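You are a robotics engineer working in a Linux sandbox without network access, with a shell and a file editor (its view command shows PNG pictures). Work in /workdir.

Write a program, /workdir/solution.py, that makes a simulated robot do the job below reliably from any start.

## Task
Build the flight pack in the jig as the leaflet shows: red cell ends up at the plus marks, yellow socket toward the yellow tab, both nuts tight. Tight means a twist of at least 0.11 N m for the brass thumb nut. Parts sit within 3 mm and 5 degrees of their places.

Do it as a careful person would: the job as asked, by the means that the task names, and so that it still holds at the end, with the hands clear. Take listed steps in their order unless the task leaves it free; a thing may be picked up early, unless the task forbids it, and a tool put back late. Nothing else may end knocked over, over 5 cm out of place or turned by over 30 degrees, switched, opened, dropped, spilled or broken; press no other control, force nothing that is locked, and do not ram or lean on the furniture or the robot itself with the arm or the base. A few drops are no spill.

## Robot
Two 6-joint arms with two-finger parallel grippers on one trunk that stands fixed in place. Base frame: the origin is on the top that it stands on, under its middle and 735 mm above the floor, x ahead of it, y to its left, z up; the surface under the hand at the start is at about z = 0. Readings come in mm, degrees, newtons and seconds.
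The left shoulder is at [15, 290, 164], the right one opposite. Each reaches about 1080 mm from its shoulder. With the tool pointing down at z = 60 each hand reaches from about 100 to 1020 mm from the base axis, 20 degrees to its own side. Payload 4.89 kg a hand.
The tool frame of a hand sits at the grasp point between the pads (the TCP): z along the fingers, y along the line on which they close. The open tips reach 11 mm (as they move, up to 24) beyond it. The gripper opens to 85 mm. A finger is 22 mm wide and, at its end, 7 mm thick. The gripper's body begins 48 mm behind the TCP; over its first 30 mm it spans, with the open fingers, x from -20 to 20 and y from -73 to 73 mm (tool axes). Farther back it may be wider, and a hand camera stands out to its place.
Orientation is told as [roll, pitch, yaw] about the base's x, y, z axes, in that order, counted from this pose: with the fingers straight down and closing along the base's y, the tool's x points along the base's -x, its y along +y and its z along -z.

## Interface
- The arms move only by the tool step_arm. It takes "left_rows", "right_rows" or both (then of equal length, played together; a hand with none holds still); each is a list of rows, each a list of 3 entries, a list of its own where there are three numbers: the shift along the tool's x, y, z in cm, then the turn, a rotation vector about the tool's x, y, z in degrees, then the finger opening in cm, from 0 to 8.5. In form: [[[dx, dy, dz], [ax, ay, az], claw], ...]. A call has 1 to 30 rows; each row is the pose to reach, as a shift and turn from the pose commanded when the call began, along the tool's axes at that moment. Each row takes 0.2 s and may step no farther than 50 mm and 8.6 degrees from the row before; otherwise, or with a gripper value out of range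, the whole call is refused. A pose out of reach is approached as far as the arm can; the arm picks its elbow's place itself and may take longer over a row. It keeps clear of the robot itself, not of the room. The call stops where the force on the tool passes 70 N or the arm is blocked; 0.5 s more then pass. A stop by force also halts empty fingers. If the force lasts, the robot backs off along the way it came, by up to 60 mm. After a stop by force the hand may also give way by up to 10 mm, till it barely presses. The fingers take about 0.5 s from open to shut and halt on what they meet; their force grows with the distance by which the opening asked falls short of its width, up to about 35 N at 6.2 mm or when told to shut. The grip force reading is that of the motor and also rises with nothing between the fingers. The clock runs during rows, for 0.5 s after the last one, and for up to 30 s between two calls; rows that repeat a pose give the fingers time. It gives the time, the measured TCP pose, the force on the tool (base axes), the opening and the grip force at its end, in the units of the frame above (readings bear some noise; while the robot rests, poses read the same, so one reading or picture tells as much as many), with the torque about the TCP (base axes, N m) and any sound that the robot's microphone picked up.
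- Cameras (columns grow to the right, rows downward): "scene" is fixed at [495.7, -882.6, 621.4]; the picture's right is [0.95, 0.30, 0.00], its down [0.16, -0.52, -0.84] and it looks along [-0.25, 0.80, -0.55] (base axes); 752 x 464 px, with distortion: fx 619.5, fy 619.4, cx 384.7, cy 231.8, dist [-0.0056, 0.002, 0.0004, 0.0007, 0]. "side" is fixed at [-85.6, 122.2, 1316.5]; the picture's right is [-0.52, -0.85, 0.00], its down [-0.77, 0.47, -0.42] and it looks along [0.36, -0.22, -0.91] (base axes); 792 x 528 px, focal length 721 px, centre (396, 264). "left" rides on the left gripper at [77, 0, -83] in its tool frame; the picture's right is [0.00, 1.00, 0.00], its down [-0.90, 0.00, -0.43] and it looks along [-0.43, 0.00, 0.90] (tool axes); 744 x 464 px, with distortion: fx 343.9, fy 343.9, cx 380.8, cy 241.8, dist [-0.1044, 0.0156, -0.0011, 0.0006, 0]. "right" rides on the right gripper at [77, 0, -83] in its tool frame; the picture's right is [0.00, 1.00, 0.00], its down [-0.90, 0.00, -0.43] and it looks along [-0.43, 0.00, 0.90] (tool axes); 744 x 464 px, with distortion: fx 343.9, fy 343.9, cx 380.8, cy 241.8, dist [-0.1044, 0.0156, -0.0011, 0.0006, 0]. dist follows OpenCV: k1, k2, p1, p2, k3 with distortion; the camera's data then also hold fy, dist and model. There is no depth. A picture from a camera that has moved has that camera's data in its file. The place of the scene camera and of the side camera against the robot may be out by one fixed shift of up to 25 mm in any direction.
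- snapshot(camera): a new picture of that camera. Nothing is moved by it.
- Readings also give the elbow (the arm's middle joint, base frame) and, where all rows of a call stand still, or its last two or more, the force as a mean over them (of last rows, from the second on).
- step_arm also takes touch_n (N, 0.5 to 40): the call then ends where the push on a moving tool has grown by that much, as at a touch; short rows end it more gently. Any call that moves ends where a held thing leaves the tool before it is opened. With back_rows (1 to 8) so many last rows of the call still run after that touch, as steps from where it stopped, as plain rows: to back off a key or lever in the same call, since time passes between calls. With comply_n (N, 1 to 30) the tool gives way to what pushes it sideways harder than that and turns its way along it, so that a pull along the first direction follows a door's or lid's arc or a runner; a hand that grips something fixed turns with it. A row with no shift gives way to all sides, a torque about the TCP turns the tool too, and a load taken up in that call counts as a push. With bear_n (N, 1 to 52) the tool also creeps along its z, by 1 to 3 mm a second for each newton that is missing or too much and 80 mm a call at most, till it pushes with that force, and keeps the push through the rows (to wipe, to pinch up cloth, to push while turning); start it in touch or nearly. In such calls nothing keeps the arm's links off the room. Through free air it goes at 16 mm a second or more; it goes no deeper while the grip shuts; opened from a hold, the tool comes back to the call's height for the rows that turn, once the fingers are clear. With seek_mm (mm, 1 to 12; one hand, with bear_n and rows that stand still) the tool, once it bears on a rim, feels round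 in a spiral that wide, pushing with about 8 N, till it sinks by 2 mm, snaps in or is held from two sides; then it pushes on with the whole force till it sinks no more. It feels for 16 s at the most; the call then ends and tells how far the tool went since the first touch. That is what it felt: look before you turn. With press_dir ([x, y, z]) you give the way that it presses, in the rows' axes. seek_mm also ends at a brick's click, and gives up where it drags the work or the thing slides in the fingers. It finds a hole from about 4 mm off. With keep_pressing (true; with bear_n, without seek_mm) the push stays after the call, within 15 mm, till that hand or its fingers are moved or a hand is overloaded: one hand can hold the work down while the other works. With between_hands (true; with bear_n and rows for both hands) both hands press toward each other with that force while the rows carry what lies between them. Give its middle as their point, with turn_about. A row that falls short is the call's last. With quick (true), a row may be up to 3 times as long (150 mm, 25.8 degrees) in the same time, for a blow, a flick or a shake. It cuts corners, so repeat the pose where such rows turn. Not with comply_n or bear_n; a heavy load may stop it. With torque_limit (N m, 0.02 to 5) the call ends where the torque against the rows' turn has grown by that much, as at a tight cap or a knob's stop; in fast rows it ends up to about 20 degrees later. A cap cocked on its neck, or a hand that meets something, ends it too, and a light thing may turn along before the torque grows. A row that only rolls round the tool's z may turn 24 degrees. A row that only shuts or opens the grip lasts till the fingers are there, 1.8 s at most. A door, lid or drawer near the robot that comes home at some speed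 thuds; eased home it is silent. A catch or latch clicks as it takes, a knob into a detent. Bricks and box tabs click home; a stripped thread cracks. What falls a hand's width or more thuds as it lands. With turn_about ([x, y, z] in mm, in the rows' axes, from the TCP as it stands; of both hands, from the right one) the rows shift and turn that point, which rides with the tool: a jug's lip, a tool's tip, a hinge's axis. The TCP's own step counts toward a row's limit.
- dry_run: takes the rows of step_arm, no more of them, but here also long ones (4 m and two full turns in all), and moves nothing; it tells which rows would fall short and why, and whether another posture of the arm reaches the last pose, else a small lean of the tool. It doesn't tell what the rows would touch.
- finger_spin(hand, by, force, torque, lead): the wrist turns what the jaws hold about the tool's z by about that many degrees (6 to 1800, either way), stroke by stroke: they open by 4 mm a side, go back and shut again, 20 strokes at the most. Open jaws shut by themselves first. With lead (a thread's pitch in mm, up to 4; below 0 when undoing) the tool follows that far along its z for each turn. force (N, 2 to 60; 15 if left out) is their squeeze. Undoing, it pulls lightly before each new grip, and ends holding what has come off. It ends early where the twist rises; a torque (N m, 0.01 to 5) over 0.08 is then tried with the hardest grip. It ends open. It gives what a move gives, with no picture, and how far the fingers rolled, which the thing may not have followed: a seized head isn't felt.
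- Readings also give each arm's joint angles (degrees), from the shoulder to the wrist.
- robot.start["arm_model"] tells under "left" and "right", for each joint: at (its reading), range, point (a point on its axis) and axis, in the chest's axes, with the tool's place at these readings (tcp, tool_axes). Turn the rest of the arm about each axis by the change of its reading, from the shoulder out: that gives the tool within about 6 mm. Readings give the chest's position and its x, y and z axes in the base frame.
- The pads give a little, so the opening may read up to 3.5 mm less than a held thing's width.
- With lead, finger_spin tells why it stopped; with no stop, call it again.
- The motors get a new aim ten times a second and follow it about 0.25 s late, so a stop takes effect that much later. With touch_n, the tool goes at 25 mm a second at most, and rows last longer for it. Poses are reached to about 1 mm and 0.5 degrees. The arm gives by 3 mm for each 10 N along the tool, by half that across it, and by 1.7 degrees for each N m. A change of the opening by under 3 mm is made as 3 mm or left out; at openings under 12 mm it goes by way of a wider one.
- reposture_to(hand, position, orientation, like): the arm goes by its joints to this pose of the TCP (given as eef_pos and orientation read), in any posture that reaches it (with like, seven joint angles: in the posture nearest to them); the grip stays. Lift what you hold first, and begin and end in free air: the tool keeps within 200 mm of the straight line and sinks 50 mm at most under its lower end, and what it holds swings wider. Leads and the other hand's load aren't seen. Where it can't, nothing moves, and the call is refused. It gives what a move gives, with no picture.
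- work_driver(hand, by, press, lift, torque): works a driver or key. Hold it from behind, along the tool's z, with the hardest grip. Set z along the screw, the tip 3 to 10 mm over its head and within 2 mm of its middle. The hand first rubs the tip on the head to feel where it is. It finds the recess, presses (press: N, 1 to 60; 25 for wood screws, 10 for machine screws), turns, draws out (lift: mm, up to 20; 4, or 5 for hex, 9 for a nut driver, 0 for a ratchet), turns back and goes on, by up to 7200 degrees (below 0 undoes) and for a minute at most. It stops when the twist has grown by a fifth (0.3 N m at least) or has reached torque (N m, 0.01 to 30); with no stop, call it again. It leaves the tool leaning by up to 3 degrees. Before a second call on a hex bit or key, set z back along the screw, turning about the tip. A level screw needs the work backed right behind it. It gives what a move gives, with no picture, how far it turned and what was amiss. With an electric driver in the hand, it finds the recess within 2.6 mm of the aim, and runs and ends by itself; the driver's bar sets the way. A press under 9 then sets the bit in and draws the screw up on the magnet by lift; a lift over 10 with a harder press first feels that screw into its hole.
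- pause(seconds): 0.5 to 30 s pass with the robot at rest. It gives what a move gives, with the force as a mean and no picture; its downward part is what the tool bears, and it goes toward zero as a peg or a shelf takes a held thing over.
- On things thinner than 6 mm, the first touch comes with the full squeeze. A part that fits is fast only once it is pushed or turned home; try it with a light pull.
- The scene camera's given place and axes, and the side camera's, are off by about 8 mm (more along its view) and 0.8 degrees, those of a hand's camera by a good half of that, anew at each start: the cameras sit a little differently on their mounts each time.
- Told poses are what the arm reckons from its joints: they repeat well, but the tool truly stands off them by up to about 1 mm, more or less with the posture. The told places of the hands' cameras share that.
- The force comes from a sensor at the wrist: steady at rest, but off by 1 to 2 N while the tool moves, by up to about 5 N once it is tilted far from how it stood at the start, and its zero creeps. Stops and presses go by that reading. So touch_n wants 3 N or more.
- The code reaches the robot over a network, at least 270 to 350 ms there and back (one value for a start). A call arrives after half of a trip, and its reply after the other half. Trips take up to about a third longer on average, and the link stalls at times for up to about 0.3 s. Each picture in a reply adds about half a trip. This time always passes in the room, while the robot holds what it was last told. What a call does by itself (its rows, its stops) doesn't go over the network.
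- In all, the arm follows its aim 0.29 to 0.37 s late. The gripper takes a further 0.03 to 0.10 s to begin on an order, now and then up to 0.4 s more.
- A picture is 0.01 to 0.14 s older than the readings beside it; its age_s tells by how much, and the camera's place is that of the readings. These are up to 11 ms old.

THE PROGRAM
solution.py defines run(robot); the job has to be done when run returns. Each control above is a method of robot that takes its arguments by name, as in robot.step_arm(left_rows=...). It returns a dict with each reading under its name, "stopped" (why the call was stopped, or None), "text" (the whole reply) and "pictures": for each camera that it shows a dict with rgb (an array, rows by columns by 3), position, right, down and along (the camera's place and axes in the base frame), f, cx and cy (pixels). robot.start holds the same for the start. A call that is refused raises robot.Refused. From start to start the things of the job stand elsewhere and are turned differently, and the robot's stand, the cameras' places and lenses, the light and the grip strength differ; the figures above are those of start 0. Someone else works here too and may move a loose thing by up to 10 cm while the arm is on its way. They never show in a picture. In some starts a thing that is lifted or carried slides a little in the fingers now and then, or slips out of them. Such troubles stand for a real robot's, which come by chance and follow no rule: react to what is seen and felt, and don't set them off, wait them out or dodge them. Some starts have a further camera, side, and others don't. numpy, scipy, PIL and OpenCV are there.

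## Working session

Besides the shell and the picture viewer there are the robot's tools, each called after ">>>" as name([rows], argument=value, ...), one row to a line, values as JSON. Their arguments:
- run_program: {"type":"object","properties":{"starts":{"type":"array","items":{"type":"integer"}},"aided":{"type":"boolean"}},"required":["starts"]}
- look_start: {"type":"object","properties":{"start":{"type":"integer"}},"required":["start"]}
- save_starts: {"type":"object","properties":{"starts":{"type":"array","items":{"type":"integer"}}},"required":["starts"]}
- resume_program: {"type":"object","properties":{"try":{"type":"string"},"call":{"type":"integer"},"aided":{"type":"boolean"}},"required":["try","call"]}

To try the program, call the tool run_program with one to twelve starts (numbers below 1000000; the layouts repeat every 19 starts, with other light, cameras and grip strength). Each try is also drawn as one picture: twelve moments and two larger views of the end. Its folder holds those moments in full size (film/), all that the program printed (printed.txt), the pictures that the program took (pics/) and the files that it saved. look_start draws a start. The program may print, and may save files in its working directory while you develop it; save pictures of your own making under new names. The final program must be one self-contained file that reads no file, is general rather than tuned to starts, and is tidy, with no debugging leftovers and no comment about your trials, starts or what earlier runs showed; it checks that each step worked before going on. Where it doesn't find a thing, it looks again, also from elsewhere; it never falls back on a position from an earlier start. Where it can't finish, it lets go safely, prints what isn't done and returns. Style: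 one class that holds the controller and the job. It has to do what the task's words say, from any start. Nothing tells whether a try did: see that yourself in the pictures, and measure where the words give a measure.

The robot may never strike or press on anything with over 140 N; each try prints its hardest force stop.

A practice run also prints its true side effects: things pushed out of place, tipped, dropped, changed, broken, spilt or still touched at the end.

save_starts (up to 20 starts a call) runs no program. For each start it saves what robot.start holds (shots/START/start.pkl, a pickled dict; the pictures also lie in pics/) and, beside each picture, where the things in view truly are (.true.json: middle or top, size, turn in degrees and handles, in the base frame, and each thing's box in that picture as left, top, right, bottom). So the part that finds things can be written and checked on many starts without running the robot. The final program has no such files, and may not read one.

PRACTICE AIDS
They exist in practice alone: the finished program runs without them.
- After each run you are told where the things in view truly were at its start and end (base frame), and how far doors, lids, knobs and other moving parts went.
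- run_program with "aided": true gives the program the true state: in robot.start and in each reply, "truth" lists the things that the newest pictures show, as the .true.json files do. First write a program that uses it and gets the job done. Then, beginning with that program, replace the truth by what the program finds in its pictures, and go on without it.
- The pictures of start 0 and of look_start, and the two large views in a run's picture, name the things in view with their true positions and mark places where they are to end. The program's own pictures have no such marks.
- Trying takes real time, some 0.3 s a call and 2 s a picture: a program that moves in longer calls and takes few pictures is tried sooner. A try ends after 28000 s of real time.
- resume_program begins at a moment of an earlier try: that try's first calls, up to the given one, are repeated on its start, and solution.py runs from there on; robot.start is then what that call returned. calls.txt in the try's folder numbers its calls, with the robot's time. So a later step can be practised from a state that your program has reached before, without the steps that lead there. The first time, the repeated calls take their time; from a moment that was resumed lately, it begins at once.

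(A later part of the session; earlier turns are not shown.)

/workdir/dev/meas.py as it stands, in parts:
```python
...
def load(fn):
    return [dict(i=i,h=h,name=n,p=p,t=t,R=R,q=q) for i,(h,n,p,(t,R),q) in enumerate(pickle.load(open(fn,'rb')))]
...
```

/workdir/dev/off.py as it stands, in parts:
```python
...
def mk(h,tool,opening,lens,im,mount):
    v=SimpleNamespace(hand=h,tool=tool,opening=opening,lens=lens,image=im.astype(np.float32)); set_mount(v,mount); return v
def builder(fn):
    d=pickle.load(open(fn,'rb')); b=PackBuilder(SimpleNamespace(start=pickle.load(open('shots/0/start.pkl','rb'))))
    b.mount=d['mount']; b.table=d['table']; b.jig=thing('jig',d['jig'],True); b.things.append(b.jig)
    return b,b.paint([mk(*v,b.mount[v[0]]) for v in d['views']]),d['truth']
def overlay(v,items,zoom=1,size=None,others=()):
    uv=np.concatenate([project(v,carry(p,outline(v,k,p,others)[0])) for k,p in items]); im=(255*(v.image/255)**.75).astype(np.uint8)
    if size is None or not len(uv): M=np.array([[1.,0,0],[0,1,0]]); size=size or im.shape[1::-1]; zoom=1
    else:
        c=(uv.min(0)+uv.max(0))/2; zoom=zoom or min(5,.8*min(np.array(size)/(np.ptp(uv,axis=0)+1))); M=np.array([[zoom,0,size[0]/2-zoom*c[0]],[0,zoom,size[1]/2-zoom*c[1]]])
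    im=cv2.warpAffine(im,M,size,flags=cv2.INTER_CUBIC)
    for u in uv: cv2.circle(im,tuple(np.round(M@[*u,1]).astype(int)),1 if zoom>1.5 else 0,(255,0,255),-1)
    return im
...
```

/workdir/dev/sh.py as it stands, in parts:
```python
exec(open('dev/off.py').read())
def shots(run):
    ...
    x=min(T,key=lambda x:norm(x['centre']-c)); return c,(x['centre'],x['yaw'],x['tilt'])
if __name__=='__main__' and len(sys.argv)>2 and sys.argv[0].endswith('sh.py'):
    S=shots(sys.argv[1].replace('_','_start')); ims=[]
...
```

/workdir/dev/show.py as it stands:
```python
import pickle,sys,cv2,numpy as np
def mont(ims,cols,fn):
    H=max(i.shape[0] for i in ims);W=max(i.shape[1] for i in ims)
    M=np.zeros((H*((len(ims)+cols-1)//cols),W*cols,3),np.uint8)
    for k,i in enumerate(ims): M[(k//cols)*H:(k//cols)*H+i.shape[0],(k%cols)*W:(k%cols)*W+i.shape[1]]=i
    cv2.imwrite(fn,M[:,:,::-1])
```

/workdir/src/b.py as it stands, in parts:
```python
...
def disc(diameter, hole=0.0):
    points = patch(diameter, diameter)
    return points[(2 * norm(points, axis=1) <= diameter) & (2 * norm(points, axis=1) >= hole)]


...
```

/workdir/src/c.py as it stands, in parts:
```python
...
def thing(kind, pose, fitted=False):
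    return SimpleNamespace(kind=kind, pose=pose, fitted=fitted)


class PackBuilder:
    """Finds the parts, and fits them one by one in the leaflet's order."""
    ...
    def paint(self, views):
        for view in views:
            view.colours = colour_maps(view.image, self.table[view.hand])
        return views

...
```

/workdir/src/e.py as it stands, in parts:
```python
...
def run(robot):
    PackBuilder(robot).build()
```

View /workdir/v/b.png

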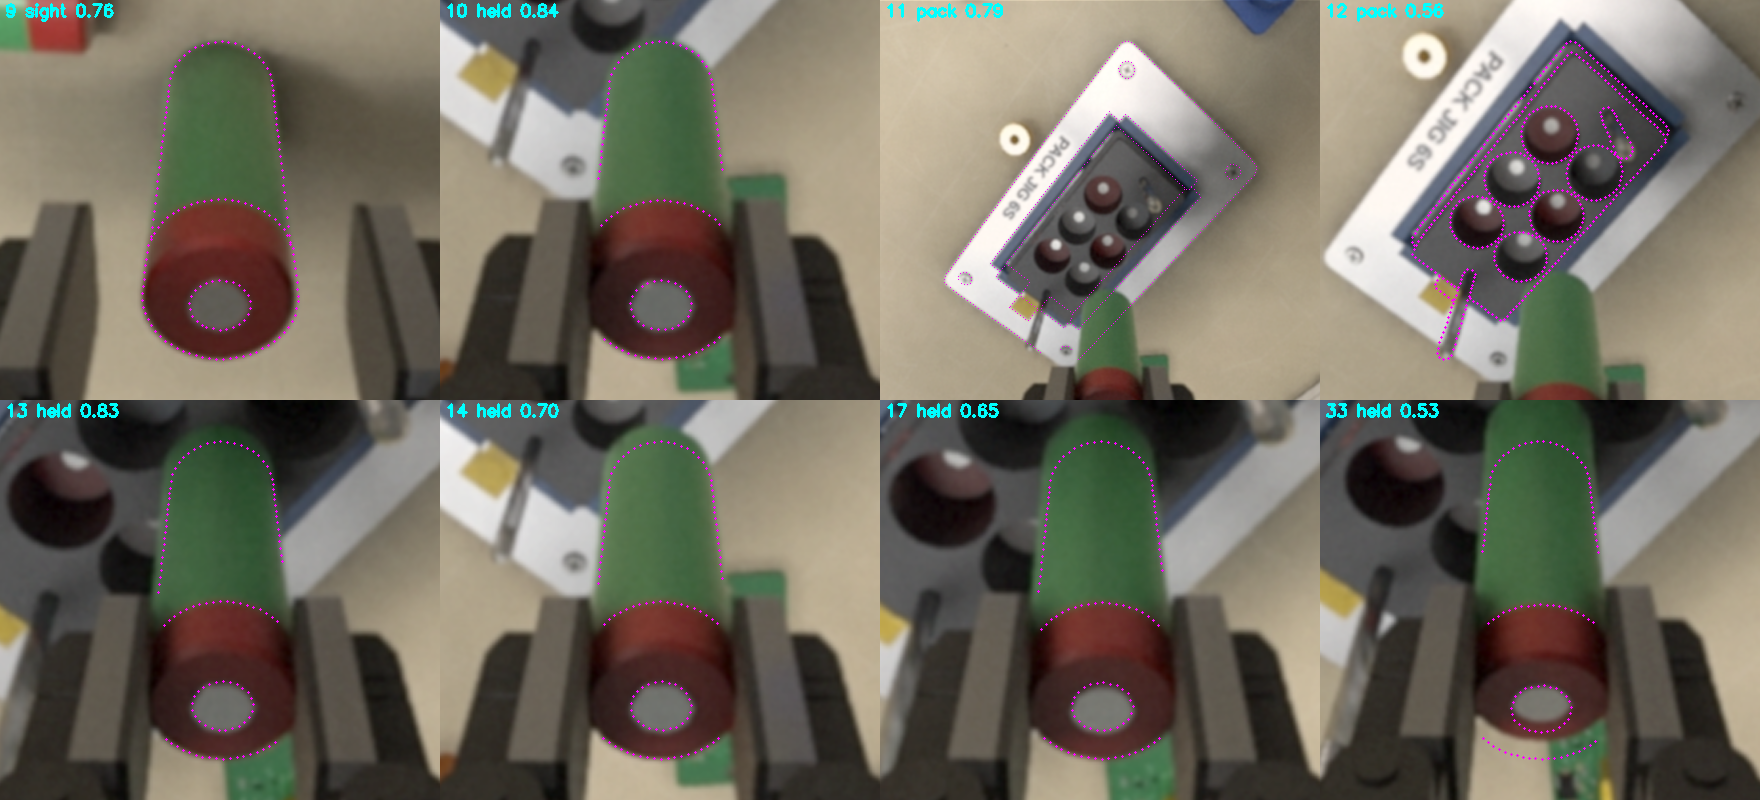

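View /workdir/v/a.png

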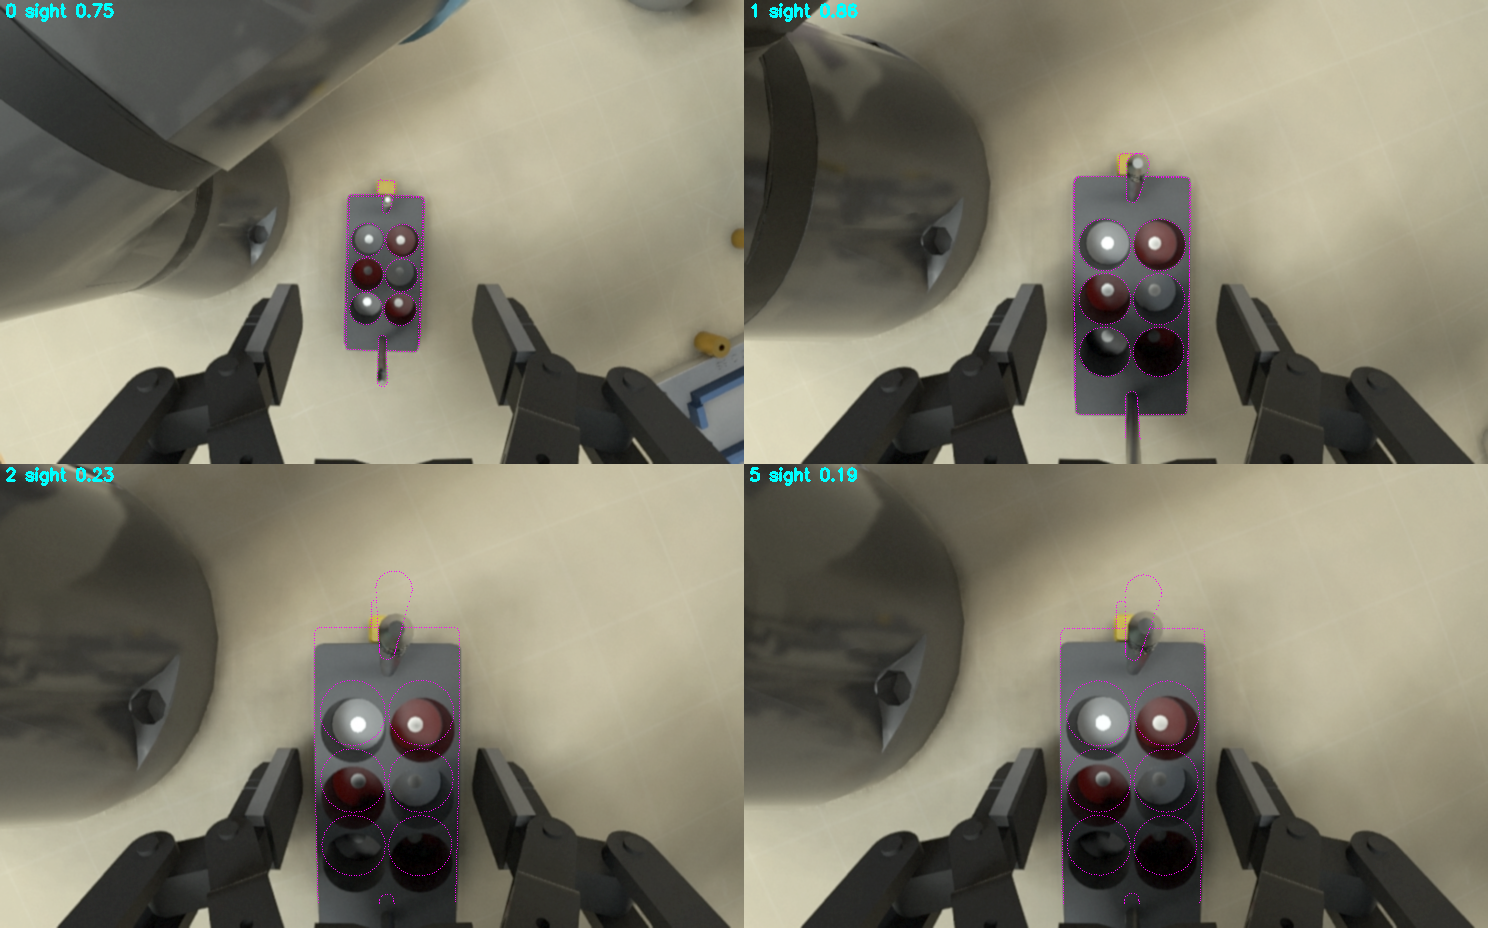

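```bash
cd /workdir && cat > dev/dv.py <<'E'
exec(open('dev/off.py').read())
def load_disc(run,i):
    d=pickle.load(open(f'runs/{run.replace("_","_start")}/disc.pkl','rb'))[i]
    b=PackBuilder(SimpleNamespace(start=pickle.load(open('shots/0/start.pkl','rb'))))
    b.mount=d['mount']; b.table=d['table']; b.things=[thing(*t) for t in d['things']]; b.jig=[t for t in b.things if t.kind=='jig'][0]
    V=b.paint([mk(h,t,o,l,cv2.imdecode(p,1),b.mount[h]) for h,t,o,l,p in d['views']])
    return b,V,d['truth']
if __name__=='__main__' and sys.argv[0].endswith('dv.py'):
    b,V,T=load_disc(sys.argv[1],int(sys.argv[2]))
    ims=[cv2.resize(overlay(v,[(t.kind,t.pose) for t in b.things if t.kind!='trunk']),None,fx=.8,fy=.8,interpolation=cv2.INTER_AREA) for v in V[-9:]]
    mont(ims,3,'v/a.png')
E
python3 dev/dv.py 015_11 2; cp v/a.png v/b.png; python3 dev/dv.py 015_1 2; grep -A8 "score nut" runs/015_start1/log.txt | grep -E "^202" | cut -c1-150
```

```text
202 535s score nut 0.62
202 535s identify nut nut [261.23 -88.49  -0.  ] 0.0 0.83
202 535s discovered 2 leaflet(544,-100,-4) stand(285,122,88) cover(390,-352,61) board(455,-192,134) plus(325,289,0) plus(470,105,-0) minus(255,122,0) 
```

View /workdir/v/b.png

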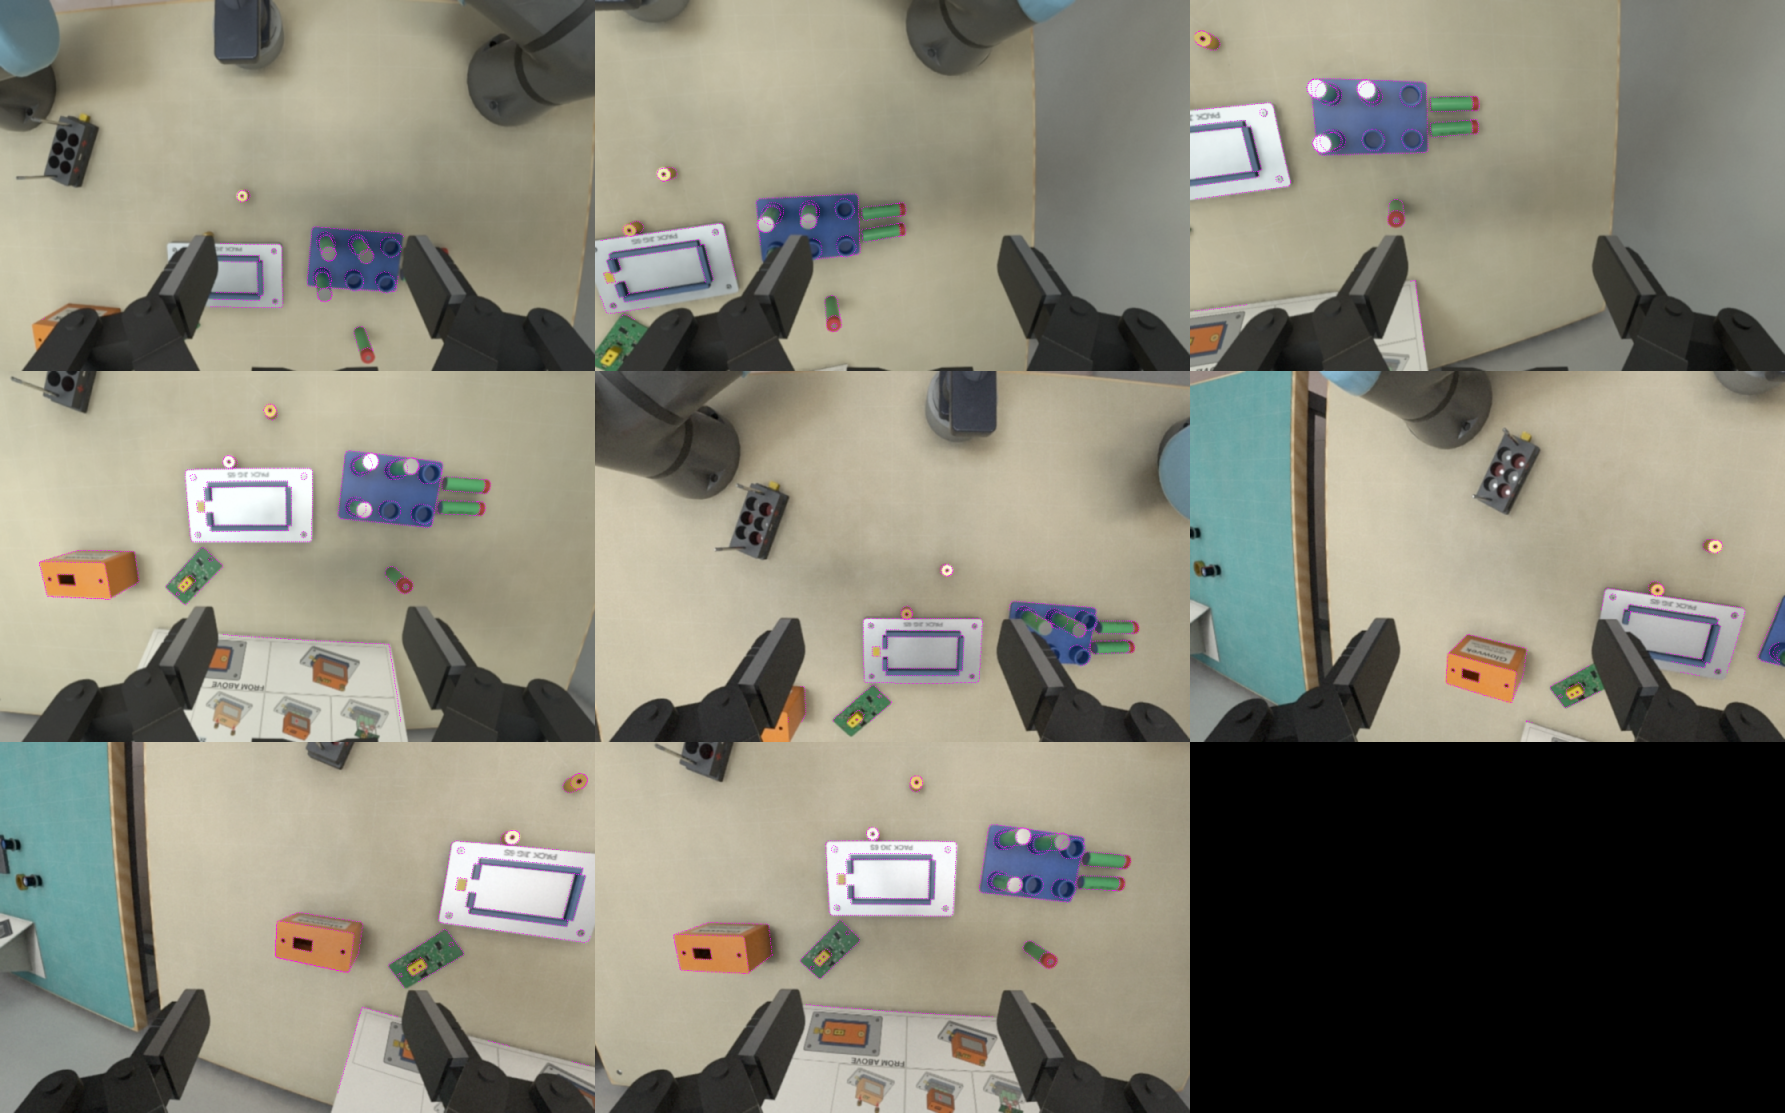

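View /workdir/v/a.png

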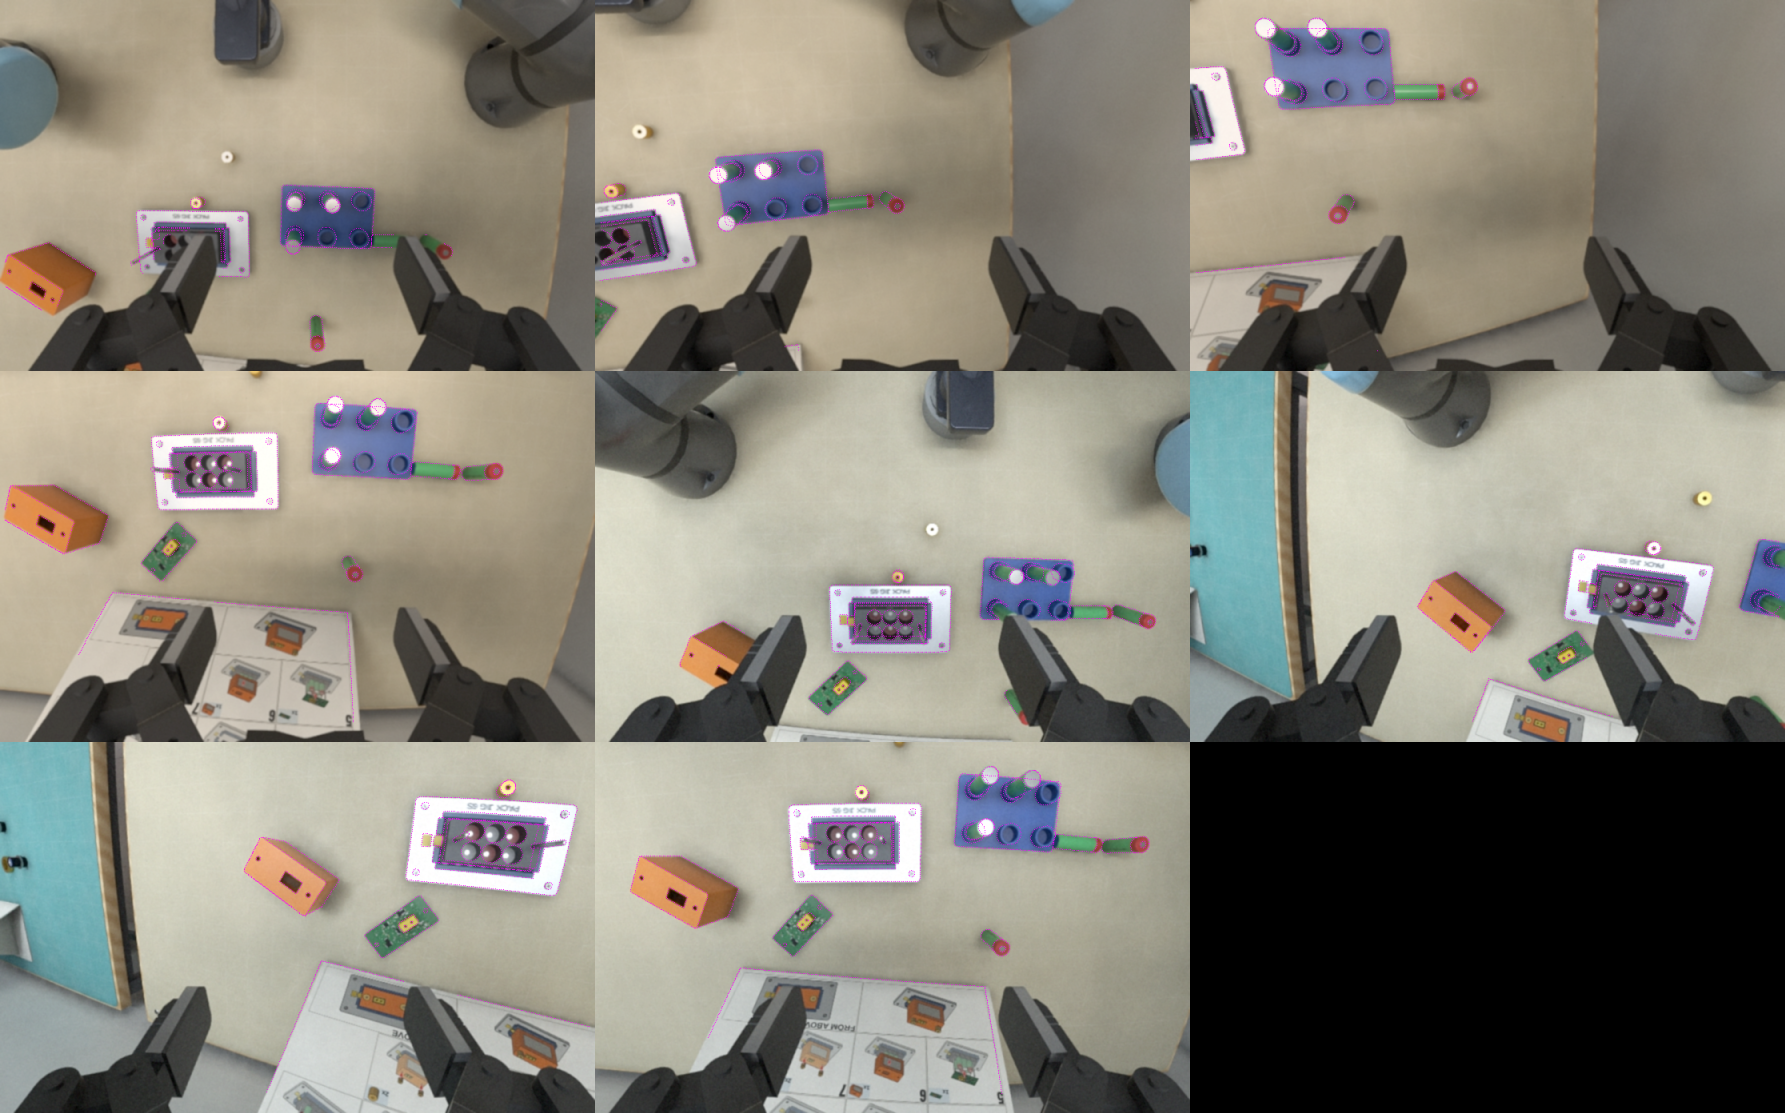

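```bash
cd /workdir && python3 - <<'E'
import re,glob,numpy as np
P=[]
for f in glob.glob('runs/015*/log.txt'):
    L=[l for l in open(f) if ' feel ' in l or ' closed ' in l or 'plan' in l]
    for a,b,c in zip(L,L[1:],L[2:]):
        if ' feel ' in a and ' feel ' in b and ' closed ' in c:
            g=lambda l:np.array(l[l.rindex('[')+1:l.rindex(']')].split(),float)
            P.append((g(a),g(b)))
P=np.array(P); print(len(P)); np.set_printoptions(precision=2,suppress=True)
print('rms1',np.sqrt((P[:,0]**2).mean(0)));print('rms2',np.sqrt((P[:,1]**2).mean(0)));print('rms diff',np.sqrt(((P[:,1]-P[:,0])**2).mean(0)))
print('slope',(P[:,0]*P[:,1]).sum(0)/(P[:,0]**2).sum(0))
E
nproc; ls -la --time-style=full-iso runs/015_start*/log.txt runs/015_start0/solution.py
```

```text
25
rms1 [0.19 0.25 0.2  0.11 0.14 0.13]
rms2 [0.2  0.21 0.25 0.12 0.14 0.15]
rms diff [0.29 0.31 0.29 0.03 0.08 0.04]
slope [-0.18  0.1   0.26  1.05  0.82  1.11]
2
-rw-r--r-- 1 agent agent 16732 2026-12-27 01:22:51.661413492 +0000 runs/015_start0/log.txt
-rw-r--r-- 1 agent agent 62217 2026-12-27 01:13:00.581494702 +0000 runs/015_start0/solution.py
-rw-r--r-- 1 agent agent 34177 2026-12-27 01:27:48.109736764 +0000 runs/015_start1/log.txt
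-rw-r--r-- 1 agent agent 16536 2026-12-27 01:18:30.741078786 +0000 runs/015_start11/log.txt
```

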